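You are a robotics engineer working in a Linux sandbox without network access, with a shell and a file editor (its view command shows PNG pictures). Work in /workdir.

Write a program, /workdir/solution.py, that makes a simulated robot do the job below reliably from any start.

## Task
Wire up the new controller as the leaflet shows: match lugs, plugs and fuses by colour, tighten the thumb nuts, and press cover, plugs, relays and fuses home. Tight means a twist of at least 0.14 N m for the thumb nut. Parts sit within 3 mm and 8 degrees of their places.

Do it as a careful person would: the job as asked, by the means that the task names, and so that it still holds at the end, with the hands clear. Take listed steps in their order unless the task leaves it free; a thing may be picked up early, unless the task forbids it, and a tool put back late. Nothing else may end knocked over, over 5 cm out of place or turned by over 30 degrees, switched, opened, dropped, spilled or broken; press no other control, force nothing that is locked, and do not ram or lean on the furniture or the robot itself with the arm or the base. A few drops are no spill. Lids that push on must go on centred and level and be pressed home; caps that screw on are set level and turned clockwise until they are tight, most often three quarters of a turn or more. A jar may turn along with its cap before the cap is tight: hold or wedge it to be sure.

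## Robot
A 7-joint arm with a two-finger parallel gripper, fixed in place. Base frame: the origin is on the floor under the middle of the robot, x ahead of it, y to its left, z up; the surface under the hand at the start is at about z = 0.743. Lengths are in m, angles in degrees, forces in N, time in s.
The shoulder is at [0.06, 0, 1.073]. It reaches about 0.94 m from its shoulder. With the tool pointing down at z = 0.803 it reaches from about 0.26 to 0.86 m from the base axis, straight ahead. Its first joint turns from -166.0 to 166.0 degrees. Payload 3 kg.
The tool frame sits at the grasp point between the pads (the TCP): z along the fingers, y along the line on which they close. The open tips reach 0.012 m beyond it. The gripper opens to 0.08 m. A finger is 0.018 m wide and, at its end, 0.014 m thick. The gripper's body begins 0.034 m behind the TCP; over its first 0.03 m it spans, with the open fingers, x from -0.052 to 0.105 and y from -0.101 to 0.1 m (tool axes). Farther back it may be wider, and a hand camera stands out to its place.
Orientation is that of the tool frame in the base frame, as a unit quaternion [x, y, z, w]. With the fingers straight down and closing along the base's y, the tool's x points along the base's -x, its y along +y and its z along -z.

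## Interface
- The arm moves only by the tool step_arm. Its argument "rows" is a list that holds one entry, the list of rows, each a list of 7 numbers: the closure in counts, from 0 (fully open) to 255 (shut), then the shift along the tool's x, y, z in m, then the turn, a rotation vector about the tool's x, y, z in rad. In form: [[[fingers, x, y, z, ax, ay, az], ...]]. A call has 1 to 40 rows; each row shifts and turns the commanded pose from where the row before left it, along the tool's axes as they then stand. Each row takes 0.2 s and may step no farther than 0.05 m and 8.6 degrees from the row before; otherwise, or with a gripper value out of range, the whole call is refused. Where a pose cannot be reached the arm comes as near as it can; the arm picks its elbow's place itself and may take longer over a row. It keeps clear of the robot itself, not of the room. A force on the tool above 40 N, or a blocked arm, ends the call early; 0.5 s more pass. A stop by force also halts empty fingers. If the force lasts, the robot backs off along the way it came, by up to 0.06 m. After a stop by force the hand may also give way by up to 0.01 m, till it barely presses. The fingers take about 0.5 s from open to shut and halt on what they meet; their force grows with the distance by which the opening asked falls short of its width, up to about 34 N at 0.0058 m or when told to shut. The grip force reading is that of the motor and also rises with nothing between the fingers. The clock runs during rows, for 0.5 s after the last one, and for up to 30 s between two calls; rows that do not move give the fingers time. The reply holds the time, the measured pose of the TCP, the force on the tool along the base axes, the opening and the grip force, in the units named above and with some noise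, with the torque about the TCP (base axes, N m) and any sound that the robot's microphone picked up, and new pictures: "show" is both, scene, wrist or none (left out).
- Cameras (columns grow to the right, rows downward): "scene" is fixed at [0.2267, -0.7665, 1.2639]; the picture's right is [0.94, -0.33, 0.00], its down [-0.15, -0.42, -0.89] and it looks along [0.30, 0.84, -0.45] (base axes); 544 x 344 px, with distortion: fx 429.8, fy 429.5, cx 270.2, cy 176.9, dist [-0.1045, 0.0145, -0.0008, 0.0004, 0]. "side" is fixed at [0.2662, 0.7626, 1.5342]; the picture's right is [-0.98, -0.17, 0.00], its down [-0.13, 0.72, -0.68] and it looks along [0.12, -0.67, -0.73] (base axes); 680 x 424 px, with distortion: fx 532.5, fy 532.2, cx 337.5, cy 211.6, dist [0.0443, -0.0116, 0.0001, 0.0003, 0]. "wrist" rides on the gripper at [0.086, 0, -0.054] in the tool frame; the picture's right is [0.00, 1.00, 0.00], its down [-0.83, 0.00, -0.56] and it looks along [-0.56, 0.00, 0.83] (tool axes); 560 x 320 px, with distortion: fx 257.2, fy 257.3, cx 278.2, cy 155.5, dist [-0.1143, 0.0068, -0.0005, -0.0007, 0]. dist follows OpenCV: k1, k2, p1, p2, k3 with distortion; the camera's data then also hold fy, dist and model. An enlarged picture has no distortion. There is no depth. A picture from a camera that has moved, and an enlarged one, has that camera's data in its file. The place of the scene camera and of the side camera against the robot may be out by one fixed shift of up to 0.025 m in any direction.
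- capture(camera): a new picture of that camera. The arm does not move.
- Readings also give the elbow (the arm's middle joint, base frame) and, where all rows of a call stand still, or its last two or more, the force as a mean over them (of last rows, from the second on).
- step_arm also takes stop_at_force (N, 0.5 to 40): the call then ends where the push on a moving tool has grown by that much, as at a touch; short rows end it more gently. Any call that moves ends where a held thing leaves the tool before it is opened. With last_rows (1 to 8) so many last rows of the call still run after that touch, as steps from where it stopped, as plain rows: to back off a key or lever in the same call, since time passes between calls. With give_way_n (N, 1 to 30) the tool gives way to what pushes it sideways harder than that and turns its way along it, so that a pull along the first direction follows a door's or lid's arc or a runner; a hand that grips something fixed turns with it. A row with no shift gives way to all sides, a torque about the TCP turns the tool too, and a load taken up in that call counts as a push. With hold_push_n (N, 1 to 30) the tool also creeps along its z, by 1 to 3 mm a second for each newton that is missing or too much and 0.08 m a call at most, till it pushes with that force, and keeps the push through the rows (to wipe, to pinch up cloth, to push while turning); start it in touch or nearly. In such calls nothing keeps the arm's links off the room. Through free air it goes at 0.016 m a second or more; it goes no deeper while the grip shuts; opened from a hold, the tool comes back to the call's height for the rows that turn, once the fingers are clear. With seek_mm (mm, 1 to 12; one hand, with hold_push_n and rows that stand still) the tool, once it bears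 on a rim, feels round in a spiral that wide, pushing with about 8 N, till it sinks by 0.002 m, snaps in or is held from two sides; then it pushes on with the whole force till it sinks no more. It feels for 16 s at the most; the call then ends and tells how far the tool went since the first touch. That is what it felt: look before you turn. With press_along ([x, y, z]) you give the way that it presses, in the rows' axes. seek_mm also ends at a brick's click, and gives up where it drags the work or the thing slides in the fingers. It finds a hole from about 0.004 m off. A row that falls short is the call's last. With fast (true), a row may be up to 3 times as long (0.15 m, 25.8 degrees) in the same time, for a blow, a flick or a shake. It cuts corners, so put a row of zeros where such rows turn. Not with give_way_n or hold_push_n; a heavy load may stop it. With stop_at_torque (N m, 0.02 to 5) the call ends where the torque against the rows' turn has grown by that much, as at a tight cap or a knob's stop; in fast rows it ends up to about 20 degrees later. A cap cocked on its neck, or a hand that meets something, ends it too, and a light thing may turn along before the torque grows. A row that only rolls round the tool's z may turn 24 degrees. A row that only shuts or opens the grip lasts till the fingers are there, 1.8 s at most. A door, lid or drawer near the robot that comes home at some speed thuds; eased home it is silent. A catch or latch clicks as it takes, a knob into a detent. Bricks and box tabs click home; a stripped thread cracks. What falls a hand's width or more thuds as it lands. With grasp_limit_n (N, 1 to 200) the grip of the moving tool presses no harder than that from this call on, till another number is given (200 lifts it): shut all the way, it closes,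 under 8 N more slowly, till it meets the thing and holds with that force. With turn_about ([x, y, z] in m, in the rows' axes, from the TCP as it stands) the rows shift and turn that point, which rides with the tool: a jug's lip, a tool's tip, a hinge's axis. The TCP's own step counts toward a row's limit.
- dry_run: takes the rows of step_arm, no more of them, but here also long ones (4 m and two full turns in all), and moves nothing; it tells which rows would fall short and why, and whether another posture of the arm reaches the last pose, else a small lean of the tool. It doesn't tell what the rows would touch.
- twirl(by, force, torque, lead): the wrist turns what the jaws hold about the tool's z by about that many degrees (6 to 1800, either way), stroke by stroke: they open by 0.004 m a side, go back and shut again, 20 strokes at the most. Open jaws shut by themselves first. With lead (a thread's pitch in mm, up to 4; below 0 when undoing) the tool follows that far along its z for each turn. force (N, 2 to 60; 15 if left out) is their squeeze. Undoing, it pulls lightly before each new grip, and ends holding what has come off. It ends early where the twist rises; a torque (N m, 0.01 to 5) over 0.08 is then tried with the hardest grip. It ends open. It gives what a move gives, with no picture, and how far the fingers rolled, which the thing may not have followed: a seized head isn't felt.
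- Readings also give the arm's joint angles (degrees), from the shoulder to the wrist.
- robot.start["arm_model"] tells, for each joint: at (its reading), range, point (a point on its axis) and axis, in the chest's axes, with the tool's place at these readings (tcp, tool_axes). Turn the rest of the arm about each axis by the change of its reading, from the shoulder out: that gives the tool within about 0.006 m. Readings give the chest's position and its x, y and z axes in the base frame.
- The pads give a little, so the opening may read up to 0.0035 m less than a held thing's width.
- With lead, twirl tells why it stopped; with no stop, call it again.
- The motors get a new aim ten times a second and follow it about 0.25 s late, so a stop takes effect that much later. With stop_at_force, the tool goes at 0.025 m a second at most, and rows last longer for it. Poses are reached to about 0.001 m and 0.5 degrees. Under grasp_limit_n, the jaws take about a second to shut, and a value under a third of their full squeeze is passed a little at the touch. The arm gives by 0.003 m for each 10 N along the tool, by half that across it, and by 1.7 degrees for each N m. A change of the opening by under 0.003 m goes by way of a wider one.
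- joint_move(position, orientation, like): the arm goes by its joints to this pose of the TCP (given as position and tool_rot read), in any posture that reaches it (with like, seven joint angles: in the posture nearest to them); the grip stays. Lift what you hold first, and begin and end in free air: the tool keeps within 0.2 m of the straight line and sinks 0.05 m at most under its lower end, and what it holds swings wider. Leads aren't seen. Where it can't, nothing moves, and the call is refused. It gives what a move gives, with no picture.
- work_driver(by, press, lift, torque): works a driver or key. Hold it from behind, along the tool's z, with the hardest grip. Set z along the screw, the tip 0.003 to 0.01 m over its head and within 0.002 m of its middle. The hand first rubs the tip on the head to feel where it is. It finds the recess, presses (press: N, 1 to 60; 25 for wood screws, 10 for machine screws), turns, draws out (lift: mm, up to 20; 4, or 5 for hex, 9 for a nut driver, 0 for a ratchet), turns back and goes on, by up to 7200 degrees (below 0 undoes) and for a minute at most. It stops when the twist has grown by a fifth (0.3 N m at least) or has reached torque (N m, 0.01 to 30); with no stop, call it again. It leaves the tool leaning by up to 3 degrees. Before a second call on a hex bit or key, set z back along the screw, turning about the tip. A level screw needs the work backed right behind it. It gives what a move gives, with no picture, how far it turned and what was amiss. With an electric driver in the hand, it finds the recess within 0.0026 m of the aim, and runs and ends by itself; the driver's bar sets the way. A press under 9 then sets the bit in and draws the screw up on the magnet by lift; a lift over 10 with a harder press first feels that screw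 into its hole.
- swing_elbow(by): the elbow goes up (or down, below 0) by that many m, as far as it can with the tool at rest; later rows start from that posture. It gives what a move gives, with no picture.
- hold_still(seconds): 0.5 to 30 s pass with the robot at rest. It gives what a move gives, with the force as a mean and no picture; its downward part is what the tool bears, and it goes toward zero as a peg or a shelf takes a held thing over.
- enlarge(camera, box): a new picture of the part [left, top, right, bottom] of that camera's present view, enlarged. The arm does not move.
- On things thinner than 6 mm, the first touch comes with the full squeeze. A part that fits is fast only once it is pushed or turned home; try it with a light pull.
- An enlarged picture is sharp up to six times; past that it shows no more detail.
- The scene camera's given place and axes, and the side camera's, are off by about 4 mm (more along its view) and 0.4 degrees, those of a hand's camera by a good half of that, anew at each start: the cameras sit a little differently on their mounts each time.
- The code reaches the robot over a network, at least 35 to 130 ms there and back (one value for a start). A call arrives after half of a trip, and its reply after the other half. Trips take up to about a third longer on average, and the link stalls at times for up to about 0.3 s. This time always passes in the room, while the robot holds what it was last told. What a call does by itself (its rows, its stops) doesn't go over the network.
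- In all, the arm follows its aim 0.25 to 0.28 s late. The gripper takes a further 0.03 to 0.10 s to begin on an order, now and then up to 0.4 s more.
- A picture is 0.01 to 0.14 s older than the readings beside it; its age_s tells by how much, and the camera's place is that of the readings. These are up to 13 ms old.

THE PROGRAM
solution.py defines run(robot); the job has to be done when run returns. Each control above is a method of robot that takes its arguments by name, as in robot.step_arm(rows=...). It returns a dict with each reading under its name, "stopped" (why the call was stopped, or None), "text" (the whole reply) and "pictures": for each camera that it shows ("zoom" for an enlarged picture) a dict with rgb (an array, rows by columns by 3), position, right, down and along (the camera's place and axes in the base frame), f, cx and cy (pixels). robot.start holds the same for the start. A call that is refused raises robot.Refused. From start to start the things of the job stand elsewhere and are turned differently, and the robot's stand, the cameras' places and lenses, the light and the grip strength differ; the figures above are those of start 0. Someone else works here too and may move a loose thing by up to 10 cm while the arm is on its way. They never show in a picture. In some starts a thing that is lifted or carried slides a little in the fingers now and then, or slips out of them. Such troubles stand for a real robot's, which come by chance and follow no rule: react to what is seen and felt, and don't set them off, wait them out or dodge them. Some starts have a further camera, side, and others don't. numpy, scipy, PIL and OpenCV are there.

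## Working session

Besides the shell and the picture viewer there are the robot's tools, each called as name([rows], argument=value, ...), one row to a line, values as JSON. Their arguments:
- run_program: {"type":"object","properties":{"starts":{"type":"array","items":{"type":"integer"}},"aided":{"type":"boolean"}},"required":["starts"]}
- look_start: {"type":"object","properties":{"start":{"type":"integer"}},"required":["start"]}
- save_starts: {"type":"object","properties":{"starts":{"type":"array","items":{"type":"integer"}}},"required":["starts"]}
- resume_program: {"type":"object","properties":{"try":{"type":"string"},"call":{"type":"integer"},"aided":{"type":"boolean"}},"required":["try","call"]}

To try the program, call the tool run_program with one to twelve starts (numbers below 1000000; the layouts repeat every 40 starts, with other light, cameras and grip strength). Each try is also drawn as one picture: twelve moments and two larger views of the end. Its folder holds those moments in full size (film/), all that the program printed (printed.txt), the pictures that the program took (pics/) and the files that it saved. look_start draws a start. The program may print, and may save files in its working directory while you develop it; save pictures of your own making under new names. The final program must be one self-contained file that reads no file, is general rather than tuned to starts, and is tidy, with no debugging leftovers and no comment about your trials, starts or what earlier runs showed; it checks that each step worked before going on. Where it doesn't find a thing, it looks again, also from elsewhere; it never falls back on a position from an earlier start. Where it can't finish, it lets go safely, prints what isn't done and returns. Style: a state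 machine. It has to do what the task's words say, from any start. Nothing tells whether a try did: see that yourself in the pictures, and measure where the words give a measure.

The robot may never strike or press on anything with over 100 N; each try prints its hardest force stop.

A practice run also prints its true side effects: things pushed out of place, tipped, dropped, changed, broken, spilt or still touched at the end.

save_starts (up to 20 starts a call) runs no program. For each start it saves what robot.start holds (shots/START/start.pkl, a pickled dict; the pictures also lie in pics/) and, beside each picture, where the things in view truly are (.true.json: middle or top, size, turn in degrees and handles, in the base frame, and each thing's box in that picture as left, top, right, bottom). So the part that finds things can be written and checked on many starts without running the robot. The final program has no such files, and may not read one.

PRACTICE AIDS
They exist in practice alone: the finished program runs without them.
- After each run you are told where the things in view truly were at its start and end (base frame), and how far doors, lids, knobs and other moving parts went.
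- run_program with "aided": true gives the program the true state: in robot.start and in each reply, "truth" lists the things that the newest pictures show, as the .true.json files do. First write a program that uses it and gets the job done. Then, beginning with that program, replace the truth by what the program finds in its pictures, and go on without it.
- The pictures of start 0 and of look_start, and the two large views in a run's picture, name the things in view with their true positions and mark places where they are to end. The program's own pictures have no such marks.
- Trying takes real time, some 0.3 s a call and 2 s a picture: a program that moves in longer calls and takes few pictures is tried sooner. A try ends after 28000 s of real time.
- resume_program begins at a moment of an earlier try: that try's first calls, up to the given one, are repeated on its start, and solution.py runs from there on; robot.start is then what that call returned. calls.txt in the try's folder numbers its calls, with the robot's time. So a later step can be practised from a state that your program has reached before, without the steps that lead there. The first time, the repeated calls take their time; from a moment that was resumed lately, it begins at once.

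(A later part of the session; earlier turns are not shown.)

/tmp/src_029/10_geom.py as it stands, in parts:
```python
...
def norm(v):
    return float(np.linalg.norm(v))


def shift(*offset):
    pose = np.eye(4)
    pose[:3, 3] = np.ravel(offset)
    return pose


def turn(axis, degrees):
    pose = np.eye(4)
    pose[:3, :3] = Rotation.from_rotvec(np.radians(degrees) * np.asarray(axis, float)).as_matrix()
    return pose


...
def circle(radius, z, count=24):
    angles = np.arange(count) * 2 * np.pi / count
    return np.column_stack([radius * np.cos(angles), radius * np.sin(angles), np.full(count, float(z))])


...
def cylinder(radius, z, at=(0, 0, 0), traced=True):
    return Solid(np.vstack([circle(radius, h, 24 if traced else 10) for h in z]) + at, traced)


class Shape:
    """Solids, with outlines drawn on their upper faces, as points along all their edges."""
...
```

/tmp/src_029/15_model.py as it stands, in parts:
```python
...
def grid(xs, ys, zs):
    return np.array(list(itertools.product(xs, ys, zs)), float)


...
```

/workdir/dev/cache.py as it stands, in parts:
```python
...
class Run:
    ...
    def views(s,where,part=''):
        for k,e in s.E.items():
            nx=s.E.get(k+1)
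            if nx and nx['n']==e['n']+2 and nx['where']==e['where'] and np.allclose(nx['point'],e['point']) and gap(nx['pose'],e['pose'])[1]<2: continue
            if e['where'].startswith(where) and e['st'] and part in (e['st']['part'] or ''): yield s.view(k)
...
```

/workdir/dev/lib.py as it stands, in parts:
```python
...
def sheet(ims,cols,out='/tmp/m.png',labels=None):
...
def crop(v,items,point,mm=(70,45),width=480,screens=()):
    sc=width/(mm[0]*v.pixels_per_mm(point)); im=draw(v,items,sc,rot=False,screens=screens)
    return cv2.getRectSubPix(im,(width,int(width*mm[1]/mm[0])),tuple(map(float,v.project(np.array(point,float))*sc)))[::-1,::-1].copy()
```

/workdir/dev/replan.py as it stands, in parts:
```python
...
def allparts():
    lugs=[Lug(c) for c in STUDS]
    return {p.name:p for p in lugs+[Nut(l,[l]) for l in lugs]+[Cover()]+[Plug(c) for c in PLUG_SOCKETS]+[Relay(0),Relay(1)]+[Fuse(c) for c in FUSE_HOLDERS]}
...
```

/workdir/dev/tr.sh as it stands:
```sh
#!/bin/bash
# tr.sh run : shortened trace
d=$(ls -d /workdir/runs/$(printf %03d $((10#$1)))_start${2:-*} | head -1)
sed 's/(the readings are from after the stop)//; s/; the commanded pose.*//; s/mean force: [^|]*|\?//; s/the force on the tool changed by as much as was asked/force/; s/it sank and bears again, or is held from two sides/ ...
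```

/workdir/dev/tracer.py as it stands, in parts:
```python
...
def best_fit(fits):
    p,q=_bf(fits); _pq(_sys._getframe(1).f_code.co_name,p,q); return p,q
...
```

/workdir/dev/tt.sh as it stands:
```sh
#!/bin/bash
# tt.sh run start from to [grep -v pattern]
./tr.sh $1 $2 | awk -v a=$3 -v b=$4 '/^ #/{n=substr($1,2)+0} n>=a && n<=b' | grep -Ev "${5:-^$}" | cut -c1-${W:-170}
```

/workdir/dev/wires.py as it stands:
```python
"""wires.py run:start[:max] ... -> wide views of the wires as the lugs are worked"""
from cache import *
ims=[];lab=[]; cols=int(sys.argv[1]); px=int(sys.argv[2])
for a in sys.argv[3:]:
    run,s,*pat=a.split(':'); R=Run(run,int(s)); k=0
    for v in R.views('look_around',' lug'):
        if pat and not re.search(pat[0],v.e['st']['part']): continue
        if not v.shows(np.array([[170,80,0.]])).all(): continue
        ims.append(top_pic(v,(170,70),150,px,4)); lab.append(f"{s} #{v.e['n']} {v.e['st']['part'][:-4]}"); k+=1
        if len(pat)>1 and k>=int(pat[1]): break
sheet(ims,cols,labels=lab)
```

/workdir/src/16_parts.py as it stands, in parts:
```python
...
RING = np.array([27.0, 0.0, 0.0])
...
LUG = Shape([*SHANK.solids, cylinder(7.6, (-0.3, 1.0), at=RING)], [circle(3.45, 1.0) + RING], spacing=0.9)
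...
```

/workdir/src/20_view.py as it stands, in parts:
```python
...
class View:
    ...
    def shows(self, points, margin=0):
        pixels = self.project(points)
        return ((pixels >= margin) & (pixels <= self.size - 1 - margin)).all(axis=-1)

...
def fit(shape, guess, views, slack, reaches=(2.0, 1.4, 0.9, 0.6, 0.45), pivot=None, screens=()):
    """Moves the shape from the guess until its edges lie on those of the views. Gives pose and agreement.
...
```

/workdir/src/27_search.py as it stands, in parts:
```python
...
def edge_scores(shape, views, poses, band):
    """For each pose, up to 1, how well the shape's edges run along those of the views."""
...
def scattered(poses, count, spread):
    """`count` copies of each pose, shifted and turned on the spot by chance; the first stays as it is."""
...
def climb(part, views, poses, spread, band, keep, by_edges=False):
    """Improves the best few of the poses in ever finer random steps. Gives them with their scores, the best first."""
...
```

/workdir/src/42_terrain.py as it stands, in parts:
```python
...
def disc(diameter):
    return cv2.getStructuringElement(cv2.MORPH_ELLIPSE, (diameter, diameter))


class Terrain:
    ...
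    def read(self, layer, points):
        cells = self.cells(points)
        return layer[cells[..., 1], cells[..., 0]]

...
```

View /tmp/m.png

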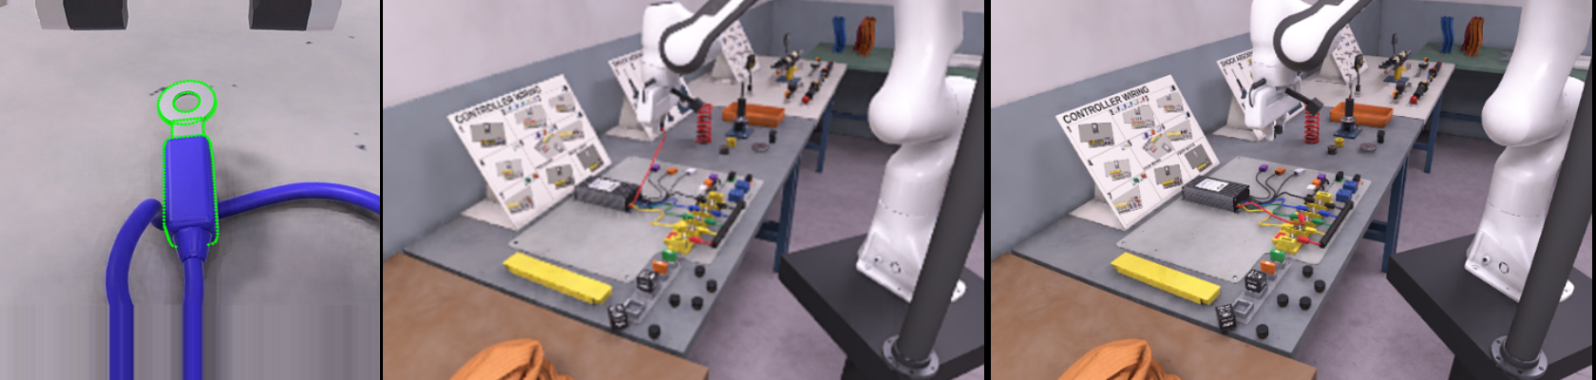

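```bash
cd /workdir/dev && W=130 ./tt.sh 30 47 14 62 'travel|let_go|touch|settle|look<|drag|pick_up|approach' | grep -v "^ #.*view" | head -40; echo; W=130 ./tt.sh 30 51 14 70 'travel<look|travel<views|let_go|settle|look<' | grep -v "^ #.*view"| head -50
```

```text
 fit identify q0.72 at[103.6 44.8 5.6] x[-1. -0.03 -0.05] z[-0.04 -0.04 1. ]
black lug: the blue lug is in the way
== search blue lug (after call 15, cpu 6)
 fit identify q0.74 at[59.4 63.3 5.7] x[0.11 0.99 0.03] z[0.04 -0.04 1. ]
== plan blue lug (after call 18, cpu 8)
 route cost 22.0 w11/37 y-51 l14 m54 -> [85. 174. 6.] y-68 l0 m37 coil 96
blue lug: the fingers do not hold it as planned
== recover blue lug (after call 24, cpu 8)
== search black lug (after call 26, cpu 8)
 fit identify q0.22 at[234.2 -201. 5.4] x[0.22 -0.98 0.01] z[0.01 0.01 1. ]
 fit identify q0.27 at[106.8 48.7 5.4] x[0.91 -0.41 -0. ] z[-0. -0.01 1. ]
 fit any_pose_in q0.78 at[103.1 44.4 6.7] x[-0.99 -0.05 -0.1 ] z[-0.1 0.02 1. ]
 fit any_pose_in q0.61 at[103.1 44.4 6.7] x[-0.99 -0.05 -0.1 ] z[-0.1 0.02 1. ]
 fit any_pose_in q0.67 at[103.1 44.4 6.7] x[-0.99 -0.06 -0.1 ] z[-0.1 0.04 0.99]
 fit any_pose_in q0.58 at[103.1 44.4 6.7] x[-0.99 -0.06 -0.1 ] z[-0.1 0.04 0.99]
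black lug: the blue lug is in the way
== search blue lug (after call 36, cpu 18)
 fit identify q0.72 at[53.6 58.5 5.5] x[-0.04 1. -0.01] z[0.06 0.01 1. ]
 fit any_pose_in q0.82 at[53.3 58. 5.3] x[-0.04 1. -0.01] z[0.05 0.01 1. ]
 fit any_pose_in q0.82 at[53.3 58. 5.3] x[-0.04 1. -0.01] z[0.05 0.01 1. ]
== plan blue lug (after call 43, cpu 23)
 route none
blue lug: there was no room to grip it
== recover blue lug (after call 46, cpu 24)
== search black lug (after call 48, cpu 24)
 fit identify q0.26 at[107. 49.1 5.4] x[0.9 -0.43 -0. ] z[-0.01 -0.03 1. ]
 fit any_pose_in q0.30 at[108.6 49.7 7.1] x[0.19 -0.96 -0.22] z[-0.28 0.16 -0.95]
 fit any_pose_in q0.30 at[108.6 49.7 7.1] x[0.19 -0.96 -0.22] z[-0.28 0.16 -0.95]
 fit identify q0.30 at[108.6 49.7 7.1] x[0.19 -0.96 -0.22] z[-0.28 0.16 -0.95]
 fit identify q0.28 at[7.4 139.9 2.6] x[-0.98 -0.19 0.01] z[0. 0.02 1. ]

 fit identify q0.33 at[105.7 104.9 5.5] x[-0.24 -0.97 -0.01] z[0.02 -0.02 1. ]
 fit any_pose_in q0.49 at[102.9 99.7 8.1] x[0.27 -0.58 -0.77] z[-0.96 -0.2 -0.18]
 fit any_pose_in q0.00 at[102.9 99.7 8.1] x[0.27 -0.58 -0.77] z[-0.96 -0.2 -0.18]
 fit identify q0.00 at[104.9 104.7 5.5] x[0.2 0.98 0. ] z[0. 0. 1.]
 #22 t37 travel<identify p[84.9 150.7 236.8] y0 l3 d[0. 0.8 -0.1] F[0.4 0.6 -1.8] w80.0/0 
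 fit identify q0.73 at[99.7 82.1 5.5] x[-0.48 -0.88 0.02] z[0.03 0. 1. ]
== plan black lug (after call 23, cpu 8)
 route cost 12.8 w11/20 y61 l1 m56 -> [70. 106. 6.] y-51 l-0 m51 coil -61
== approach black lug (after call 23, cpu 9)
 #24 t42 travel<approach p[99.4 83.3 69.2] y61 l1 d[-0.4 1. 1.3] F[0.3 -0.4 0.5] w20.5/0 
 fit approach q0.74 at[99.4 81.5 6. ] moved[-0.3 -0.6 0.4 0.2 -0.8 0.6]
 fit approach q0.74 at[99.7 82. 5.3] moved[0.3 0.5 -0.7 0.5 -0.9 -0.1]
== pick_up black lug (after call 25, cpu 9)
 #29 t47 touch<reach_down p[102.1 82.2 20. ] y61 l1 d[2.4 0.2 2.4] F[-0.1 -0.9 4.8] w20.8/0 
 #30 t48 pick_up p[101.8 81.6 20.1] y61 l1 d[2.1 -0.4 2.5] F[1.1 -1.9 4.6] w10.8/35 
 #31 t50 pick_up p[101.5 81.4 47.2] y61 l1 d[1.8 -0.6 -0.4] F[2.1 -3. -0.2] w10.8/35 
 #32 t51 travel<carry p[101. 79.9 46.8] y47 l1 d[0. 0. 0.] F[2.6 -2.5 -0.6] w10.8/35 stop 4: force
black lug: stop 4: force
== recover black lug (after call 32, cpu 9)
 #33 t52 recover p[118.2 57.4 47.6] y47 l1 d[-1.1 1.2 0.8] F[-0.5 0.5 -0.8] w10.8/35 
== search black lug (after call 36, cpu 9)
 fit identify q0.40 at[125.2 -0.7 5.5] x[-0.89 0.46 0.01] z[-0.01 -0.04 1. ]
 fit any_pose_in q0.44 at[128.6 -0.7 7.1] x[0.91 -0.37 0.18] z[-0.41 -0.86 0.3 ]
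 fit any_pose_in q0.44 at[128.6 -0.7 7.1] x[0.91 -0.37 0.18] z[-0.41 -0.86 0.3 ]
 fit any_pose_in q0.52 at[123.8 0.4 3.4] x[0.91 -0.37 0.19] z[-0.41 -0.87 0.28]
 fit any_pose_in q0.00 at[123.8 0.4 3.4] x[0.91 -0.37 0.19] z[-0.41 -0.87 0.28]
 fit identify q0.44 at[128.6 -0.7 7.1] x[0.91 -0.37 0.18] z[-0.41 -0.86 0.3 ]
 #46 t83 travel<identify p[74.6 26.7 235.9] y-0 l3 d[-0.1 0.1 0.1] F[-0.6 0.6 -0.6] w19.1/0 
 fit identify q0.20 at[216.8 -204.4 5.5] x[0.2 -0.98 -0. ] z[-0.04 -0.01 1. ]
 fit identify q0.33 at[116.8 72.3 5.6] x[-0.54 -0.84 -0.02] z[0.06 -0.06 1. ]
 fit any_pose_in q0.46 at[114.1 66.7 21.8] x[0.61 0.79 0.05] z[-0.38 0.35 -0.86]
 fit any_pose_in q0.46 at[114.1 66.7 21.8] x[0.61 0.79 0.05] z[-0.38 0.35 -0.86]
 fit any_pose_in q0.40 at[115.9 71.2 6.9] x[0.54 0.84 -0.03] z[0.14 -0.12 -0.98]
 fit any_pose_in q0.40 at[115.9 71.2 6.9] x[0.54 0.84 -0.03] z[0.14 -0.12 -0.98]
 fit identify q0.46 at[114.1 66.7 21.8] x[0.61 0.79 0.05] z[-0.38 0.35 -0.86]
 #55 t106 travel<identify p[74.3 26.6 236.2] y-0 l3 d[-0.5 -0. 0.4] F[-0.1 0.4 -0.2] w19.1/0 
 fit identify q0.40 at[148.1 -40.4 5.5] x[-0.98 -0.19 -0.01] z[-0.01 0.01 1. ]
 fit any_pose_in q0.47 at[152.8 -38.9 9.2] x[0.98 0.05 0.19] z[0.03 0.92 -0.39]
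 fit any_pose_in q0.47 at[152.8 -38.9 9.2] x[0.98 0.05 0.19] z[0.03 0.92 -0.39]
 fit any_pose_in q0.42 at[144.3 -39.8 8.6] x[0.92 0.17 0.35] z[-0.12 -0.74 0.67]
 fit any_pose_in q0.42 at[144.3 -39.8 8.6] x[0.92 0.17 0.35] z[-0.12 -0.74 0.67]
 fit identify q0.47 at[152.8 -38.9 9.2] x[0.98 0.05 0.19] z[0.03 0.92 -0.39]
 fit identify q0.61 at[118.9 70. 5.5] x[-0.73 -0.68 0.03] z[0.05 -0.01 1. ]
 fit any_pose_in q0.44 at[114.9 72.5 13.9] x[0.42 0.73 0.54] z[0.86 -0.51 0.02]
 fit any_pose_in q0.44 at[114.9 72.5 13.9] x[0.42 0.73 0.54] z[0.86 -0.51 0.02]
```

```bash
cd /workdir/dev && grep -h "route.* w15/" ../runs/0[23]*/trace.txt | wc -l; cat > t_flat.py <<'E'
from cache import *
import time
def lying_pose(self, view, rough, n=5000):
    poses = scattered([rough], n, (9, 9, 0, 0, 0, 180))
    found = climb(self, [view], poses, (2, 2, 0, 0, 0, 6), 2.5, 12, by_edges=True)
    return best_fit(fit(self.shape, pose, [view], self.slack) for pose, _ in found[:3])
if __name__=='__main__':
  for s,a,b,true in ((47,14,170,(103.5,44.8)),(51,14,23,(99.7,82)),(51,37,410,(118.9,70))):
    R=Run(30,s); part=allparts()['black lug']; near=[];far=[]
    for v in R.views('identify','black lug'):
        if not a<=v.e['n']<=b: continue
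        t=time.time(); p,q=lying_pose(part,v,shift(v.e['point'])); d0=norm(v.e['point'][:2]-true); d=norm(p[:2,3]-true)
        (near if d0<30 else far).append(f'{d0:.0f}>{d:.0f}:{q:.2f}' if d0<30 else f'{q:.2f}')
    print(s,near,'far',' '.join(far),f'{time.time()-t:.1f}s')
    out=[]
    for v in R.views('look_around','black lug'):
        if a<=v.e['n']<=b and v.shows(np.array([[*true,5]]),40).all():
            p,q=lying_pose(part,v,shift(true[0]+5,true[1]-5,5.5)); out.append(f'{norm(p[:2,3]-true):.0f}:{q:.2f}')
    print('  wide',out,v.size)
E
python t_flat.py
```

```text
6
47 ['1>0:0.73', '6>10:0.44', '6>0:0.87', '1>0:0.74', '19>26:0.54', '12>12:0.39', '10>11:0.49', '6>10:0.44', '1>0:0.72'] far 0.36 0.32 0.28 0.27 0.24 0.00 0.49 0.00 0.40 0.41 0.30 0.28 0.18 0.16 0.25 0.23 0.26 0.30 0.24 0.31 0.5s
  wide ['0:0.89', '10:0.61', '10:0.62', '0:0.88', '27:0.70', '10:0.58', '1:0.87'] [560 318]
51 ['23>22:0.35', '1>0:0.72'] far  0.7s
  wide ['1:0.89'] [560 318]
51 ['4>2:0.58', '0>0:0.61', '28>23:0.44', '19>34:0.46', '3>4:0.49', '6>1:0.45', '28>30:0.42', '2>1:0.52', '6>1:0.58', '0>0:0.60', '27>23:0.43', '28>47:0.35', '10>8:0.45', '3>3:0.47'] far 0.44 0.29 0.44 0.40 0.41 0.00 0.00 0.29 0.21 0.28 0.26 0.45 0.41 0.22 0.42 0.33 0.23 0.16 0.18 0.16 0.45 0.43 0.24 0.42 0.34 0.25 0.30 0.38 0.45 0.38 0.27 0.15 0.26 0.29 0.40 0.33 0.14 0.33 0.39 0.23 0.23 0.43 0.24 0.35 0.36 0.15 0.16 0.30 0.17 0.19 0.40 0.28 0.49 0.41 0.32 0.46 0.00 0.33 0.32 0.44 0.27 0.46 0.31 0.21 0.17 0.23 0.00 0.6s
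  wide ['1:0.84', '0:0.76', '2:0.87', '39:0.91', '6:0.58', '4:0.57', '1:0.85', '0:0.76', '4:0.62', '39:0.91'] [560 318]
```

```bash
cd /workdir/dev && sed -n '/^def likeliest/,/^def /p' ../src/20_view.py | head -24; sed -n '/^def edge_map/,/^def /p' ../src/2*.py | head -20; sed -n '/^def silhouette_scores/,/^def colour_share/p' ../src/27_search.py; cat > t_a.py <<'E'
from t_flat import *
ims=[];lab=[]
for s,a,b,true in ((47,14,170,(103.5,44.8)),(51,37,410,(118.9,70))):
    R=Run(30,s); part=allparts()['black lug']; k=0
    for v in R.views('identify','black lug'):
        if a<=v.e['n']<=b and norm(v.e['point'][:2]-true)<13 and k<4:
            k+=1; p,q=lying_pose(part,v,shift(v.e['point'])); ims.append(crop(v,[(LUG,p)] if k%2==0 else [],np.r_[true,5],(90,90),300)); lab.append(f'{q:.2f}')
sheet(ims,4,labels=lab)
E
python t_a.py
```

```text
def likeliest(shape, poses, view, screens=()):
    """Of some poses close to each other, the one in which most of the shape's edges meet an edge of the view."""
    poses = np.asarray(poses)
    index = shape.visible(view, poses[len(poses) // 2], screens)
    if len(index) < 10:
        return poses[len(poses) // 2]
    pixels, ahead = (view.project(points @ poses[:, :3, :3].transpose(0, 2, 1) + poses[:, None, :3, 3])
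                     for points in (shape.points[index], shape.points[index] + 0.1 * shape.tangents[index]))
    normals = unit(ahead - pixels)[..., ::-1] * (1, -1)
    image = np.sqrt(cv2.GaussianBlur(view.rgb, (0, 0), 1.0) + 8)
    inner, outer = (view.sample(pixels + side * normals, image) for side in (-1.5, 1.5))
    return poses[np.minimum(np.linalg.norm(inner - outer, axis=2), 2.0).mean(axis=1).argmax()]


def slides(view, reach):
def edge_map(view, blur):
    """The view's edges, spread over some pixels, as vectors at twice their angle."""
    if ("edges", blur) not in view.maps:
        image = np.sqrt(cv2.GaussianBlur(view.rgb, (0, 0), 1.0) + 8)
        gx, gy = cv2.Sobel(image, -1, 1, 0, scale=0.125), cv2.Sobel(image, -1, 0, 1, scale=0.125)
        doubled = np.dstack([(gy * gy - gx * gx).sum(axis=2), -2 * (gx * gy).sum(axis=2)])
        doubled = unit(doubled) * ramp(np.linalg.norm(doubled, axis=2, keepdims=True) ** 0.5, 0.08, 0.35)
        view.maps["edges", blur] = cv2.GaussianBlur(doubled.astype(np.float32), (0, 0), blur) * np.float32(np.hypot(1, blur / 2.5))
    return view.maps["edges", blur]


def patches(part, view):
def silhouette_scores(part, views, poses, band):
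    """For each pose, from 0 to 1, how well the part's outline divides its colour from the surroundings."""
    blob = part.blob
    outward = band * unit(blob.n1 + blob.n2)
    probes = np.vstack([(blob.points + blob.corners.mean(axis=0)) / 2, blob.points - outward, blob.points + outward])
    probes = probes @ poses[:, :3, :3].transpose(0, 2, 1) + poses[:, None, :3, 3]
    total = 0.0
    for view in views:
        eyes = np.einsum("nji,nj->ni", poses[:, :3, :3], view.eye - poses[:, :3, 3])
        front1, front2 = (eyes @ n.T > (blob.points * n).sum(axis=1) for n in (blob.n1, blob.n2))
        rim = front1 != front2
        core, inner, outer = np.split(view.sample(view.project(probes), body_map(view, part.colour, bool(part.faces))), 3, axis=1)
        step = (np.minimum(core + 0.1, inner) - outer) / np.maximum(core.max(axis=1, keepdims=True), 0.4)
        total = total + ((0.6 * ramp(step, 0.05, 0.45) + 0.4 * step) * rim).sum(axis=1) / np.maximum(rim.sum(axis=1), 1)
    return total / len(views)


def colour_share(part, view, pose):
```

View /tmp/m.png

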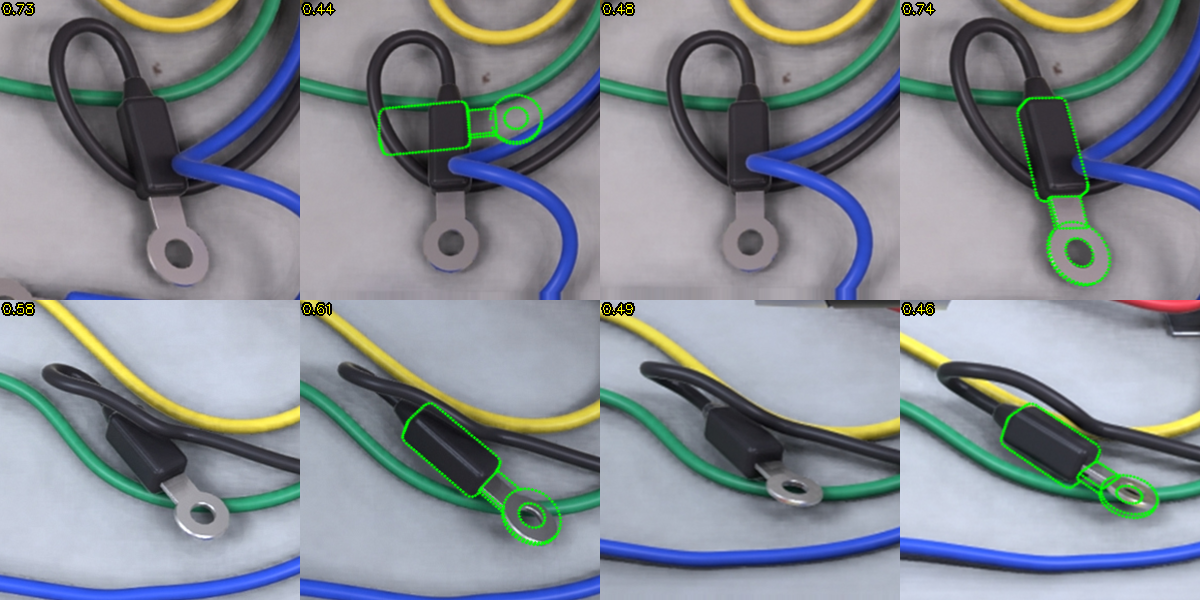

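```bash
cd /workdir/dev && python - <<'E'
s=open('t_flat.py').read()
a=s.index('def lying_pose'); b=s.index("if __name__")
s=s[:a]+'''EYELET=Shape([cylinder(7.6, (-0.3, 1.0))], [circle(3.45, 1.0)], spacing=0.9)
def lying_pose(self, view, rough):
    places = np.array([shift(rough[:3, 3] + step) for step in grid(range(-45, 46), range(-45, 46), [0])])
    scores = edge_scores(EYELET, [view], places, 1.5).reshape(91, 91)
    rings = places[np.argsort(-(scores * (scores == cv2.dilate(scores, disc(9)))).ravel())[:4]]
    poses = np.array([ring @ turn(Z, yaw) @ shift(-RING) for ring in rings for yaw in range(0, 360, 4)])
    pose, _ = climb(self, [view], poses, (1, 1, 0.3, 7, 7, 3), 2.0, 6, by_edges=True)[0]
    return fit(self.shape, pose, [view], self.slack)
'''+s[b:]
open('t_flat.py','w').write(s)
E
python t_flat.py
```

```text
47 ['1>0:0.77', '6>1:0.83', '6>0:0.83', '1>0:0.73', '19>1:0.73', '12>1:0.73', '10>11:0.48', '6>1:0.85', '1>1:0.76'] far 0.35 0.33 0.36 0.44 0.20 0.00 0.76 0.00 0.76 0.33 0.31 0.34 0.30 0.28 0.17 0.27 0.31 0.50 0.00 0.95 0.4s
  wide ['1:0.93', '10:0.53', '10:0.66', '1:0.91', '19:0.71', '9:0.52', '1:0.91'] [560 318]
51 ['23>0:0.70', '1>0:0.69'] far  0.7s
  wide ['1:0.89'] [560 318]
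51 ['4>1:0.72', '0>0:0.55', '28>7:0.48', '19>57:0.38', '3>50:0.43', '6>46:0.55', '28>2:0.77', '2>7:0.33', '6>1:0.74', '0>0:0.77', '27>7:0.33', '28>1:0.67', '10>2:0.77', '3>70:0.00'] far 0.44 0.42 0.41 0.47 0.45 0.00 0.00 0.33 0.31 0.04 0.28 0.74 0.36 0.19 0.73 0.40 0.22 0.26 0.26 0.35 0.42 0.60 0.13 0.59 0.45 0.30 0.27 0.54 0.53 0.42 0.21 0.24 0.28 0.33 0.35 0.43 0.21 0.35 0.44 0.22 0.32 0.00 0.35 0.26 0.30 0.22 0.11 0.16 0.08 0.13 0.44 0.34 0.41 0.46 0.45 0.51 0.00 0.29 0.29 0.25 0.39 0.78 0.23 0.27 0.11 0.14 0.00 0.5s
  wide ['1:0.85', '4:0.54', '3:0.76', '1:0.85', '1:0.83', '12:0.57', '1:0.85', '6:0.48', '2:0.83', '1:0.88'] [560 318]
```

```bash
cd /workdir/dev && sed -i 's/ravel())\[:4\]/ravel())[:12]/; s/2.0, 6, by_edges/1.5, 10, by_edges/' t_flat.py && sed -i "s/d0=norm/q*=colour_share(part,v,p)>0.2; d0=norm/" t_flat.py && python t_flat.py && cat > t_a.py <<'E'
from t_flat import *
ims=[];lab=[]
for s,a,b,true in ((47,14,170,(103.5,44.8)),(51,37,410,(118.9,70))):
    R=Run(30,s); part=allparts()['black lug']; k=0
    for v in [*R.views('look_around','black lug'),*R.views('identify','black lug')]:
        wide=v.e['where'].startswith('look')
        if a<=v.e['n']<=b and (v.shows(np.array([[*true,5]]),40).all() if wide else norm(v.e['point'][:2]-true)<13):
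            p,q=lying_pose(part,v,shift(true[0]+5,true[1]-5,5.5))
            if norm(p[:2,3]-true)>3: ims.append(crop(v,[(LUG,p)],np.r_[true,5],(90,90),220)); lab.append(f'{q:.2f} {wide}')
sheet(ims[:12],6,labels=lab[:12])
E
python t_a.py
```

```text
47 ['1>0:0.77', '6>1:0.83', '6>0:0.87', '1>1:0.75', '19>25:0.45', '12>1:0.74', '10>11:0.47', '6>0:0.86', '1>0:0.70'] far 0.40 0.33 0.48 0.48 0.00 0.00 0.43 0.00 0.00 0.47 0.23 0.25 0.38 0.24 0.00 0.33 0.29 0.40 0.40 0.93 0.5s
  wide ['1:0.95', '10:0.56', '10:0.66', '1:0.91', '20:0.71', '9:0.51', '0:0.92'] [560 318]
51 ['23>0:0.70', '1>0:0.74'] far  0.7s
  wide ['1:0.89'] [560 318]
51 ['4>1:0.71', '0>1:0.75', '28>6:0.46', '19>2:0.67', '3>7:0.48', '6>3:0.47', '28>2:0.78', '2>0:0.79', '6>1:0.70', '0>0:0.68', '27>34:0.36', '28>1:0.66', '10>1:0.74', '3>69:0.00'] far 0.39 0.42 0.34 0.50 0.46 0.00 0.00 0.29 0.00 0.12 0.47 0.77 0.36 0.40 0.74 0.38 0.29 0.22 0.36 0.34 0.39 0.58 0.23 0.66 0.44 0.43 0.33 0.46 0.49 0.47 0.22 0.34 0.32 0.10 0.38 0.39 0.18 0.00 0.78 0.42 0.26 0.00 0.36 0.25 0.00 0.00 0.17 0.24 0.00 0.00 0.33 0.44 0.46 0.00 0.36 0.43 0.00 0.31 0.32 0.46 0.36 0.76 0.41 0.00 0.15 0.17 0.00 0.4s
  wide ['1:0.84', '4:0.46', '3:0.75', '1:0.85', '1:0.83', '10:0.58', '1:0.83', '10:0.61', '2:0.84', '45:0.64'] [560 318]
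```

View /tmp/m.png

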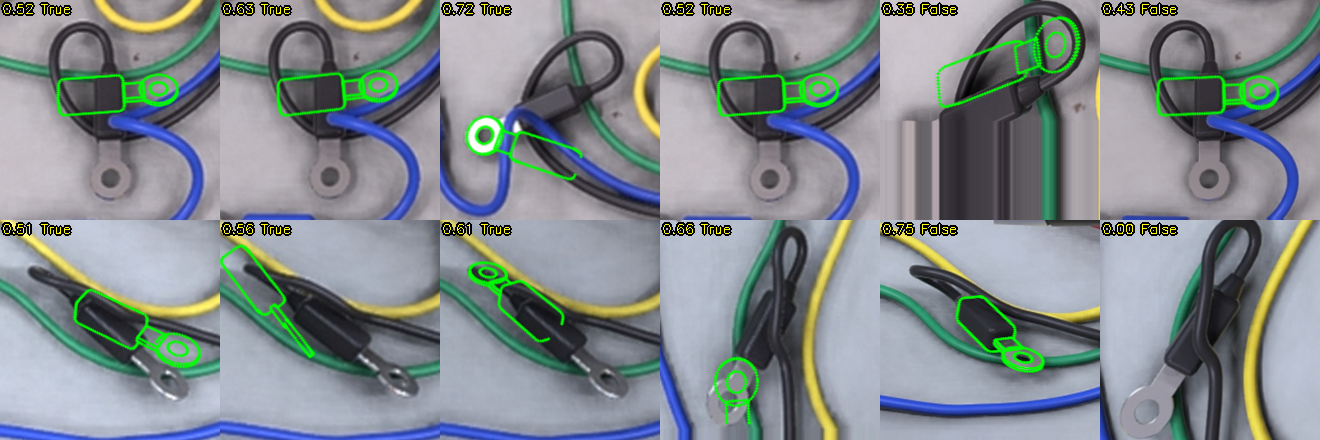

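```bash
cd /workdir/dev && for s in 137 149; do ./tr.sh 30 $s | grep -E "route|^[a-z]|== plan" | cut -c1-90 | paste -sd' ' | sed 's/== plan/\n/g; s/, cpu [0-9]*//g; s/route cost//g' ; done; W=170 ./tt.sh 30 149 56 64 'view'; python wires.py 5 300 '30:137:red|yellow:6' 30:149:black:4
```

```text
 black lug (after call 33)   6.9 w11/20 y-95 l1 m17 -> seat y-0 l-0 m53 coil 95 
 blue lug (after call 58)   7.3 w11/21 y-89 l0 m15 -> seat y-0 l0 m53 coil 89 
 green lug (after call 85)   6.6 w11/20 y-83 l1 m22 -> seat y0 l-0 m53 coil 83 
 yellow lug (after call 107)   6.5 w11/20 y-84 l0 m18 -> seat y0 l0 m53 coil 84 
 red lug (after call 128)   12.0 w11/20 y179 l1 m36 -> [279. 164. 6.] y61 l0 m30 coil 1 
 red lug (after call 150)   6.7 w11/20 y-91 l1 m17 -> seat y-0 l-0 m53 coil 91 yellow lug: it is not home yet 
 yellow lug (after call 186)   14.8 w11/24 y9 l16 m58 -> seat y0 l0 m53 coil 0.0 yellow lug: the fingers do not hold it as planned yellow lug: it is not home yet 
 yellow lug (after call 207)   20.0 w11/33 y31 l15 m59 -> [92. 45. 6.] y-1 l0 m58 coil 0.0 
 yellow lug (after call 245)   8.4 w11/22 y4 l-2 m54 -> seat y0 l-0 m53 coil -5

 black lug (after call 15)   16.9 w11/20 y67 l1 m48 -> [90. 114. 6.] y217 l-0 m5 coil 293 
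 black lug (after call 47)   10.9 w11/20 y25 l-2 m43 -> seat y180 l0 m17 coil 154 black lug: the ring does not go over the stud black lug: the ring does not go over the stud 
 black lug (after call 100)   12.7 w11/23 y30 l-2 m43 -> seat y180 l-0 m17 coil 149 
 blue lug (after call 122)   7.9 w11/21 y-90 l0 m10 -> seat y0 l0 m43 coil 90 
 green lug (after call 142)   6.9 w11/20 y-85 l1 m18 -> seat y0 l-0 m42 coil 85 
 yellow lug (after call 159)   6.3 w11/20 y-82 l0 m21 -> seat y0 l0 m38 coil 82 
 red lug (after call 180)   10.4 w11/20 y141 l-1 m51 -> [279. 164. 6.] y61 l0 m50 coil 39 
 red lug (after call 195)   6.4 w11/20 y-83 l0 m22 -> seat y-0 l-0 m43 coil 83
 #56 t104 pick_up p[77.2 111.7 45.1] y25 l2 d[-0.4 0.3 -0.3] F[-0.5 0.4 -1.1] w11.2/37 
 #57 t112 travel<carry p[34.7 -83.9 47.2] y180 l0 d[-0.1 0.2 -0.1] F[0.4 -0.1 0. ] w11.2/37 
 fit pose_in_hand q0.67 at[23.1 -83.7 34.7] x[-0.99 0.01 0.1 ] z[0.1 -0.01 0.99]
== put_in black lug (after call 58, cpu 20)
 #59 t114 settle<install p[34.8 -83.8 45.1] y180 l1 d[1. 0.2 4.7] F[0.8 0.1 -0.7] w11.2/37 out of reach, approached as far as the arm can: row 1 (row 1: joint 3, 7 at its
 #60 t115 settle<install p[34.8 -83.1 44.9] y180 l2 d[1. 0.8 4.5] F[-0.4 0.1 -0.1] w11.2/37 out of reach, approached as far as the arm can: row 1 (row 1: joint 3, 7 at it
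 #61 t116 settle<install p[34.3 -82.6 45.1] y180 l2 d[0.5 1.3 4.7] F[0.3 -1.1 -0.1] w11.2/37 out of reach, approached as far as the arm can: row 1 (row 1: joint 3, 7 at i
 #62 t128 press<seek p[34.1 -82.7 38. ] y180 l2 d[0. 0. 0.] F[0.2 0.1 -0.1] w11.2/37 out of reach, approached as far as the arm can: row 5, 6, 7, 8 (row 5: joint 3, 7 at 
 #63 t141 press<seek p[35.1 -82.5 38. ] y180 l2 d[0. 0. 0.] F[0.2 0. -0.1] w11.2/37 out of reach, approached as far as the arm can: row 1, 2, 3, 4, 5, 6, 7, 8 (row 1: joi
black lug: the ring does not go over the stud
== recover black lug (after call 63, cpu 20)
 #64 t142 recover p[33.3 -82.7 48.2] y180 l2 d[-1.4 -0.3 -1.8] F[-0.3 -0. 0.2] w11.2/37 
```

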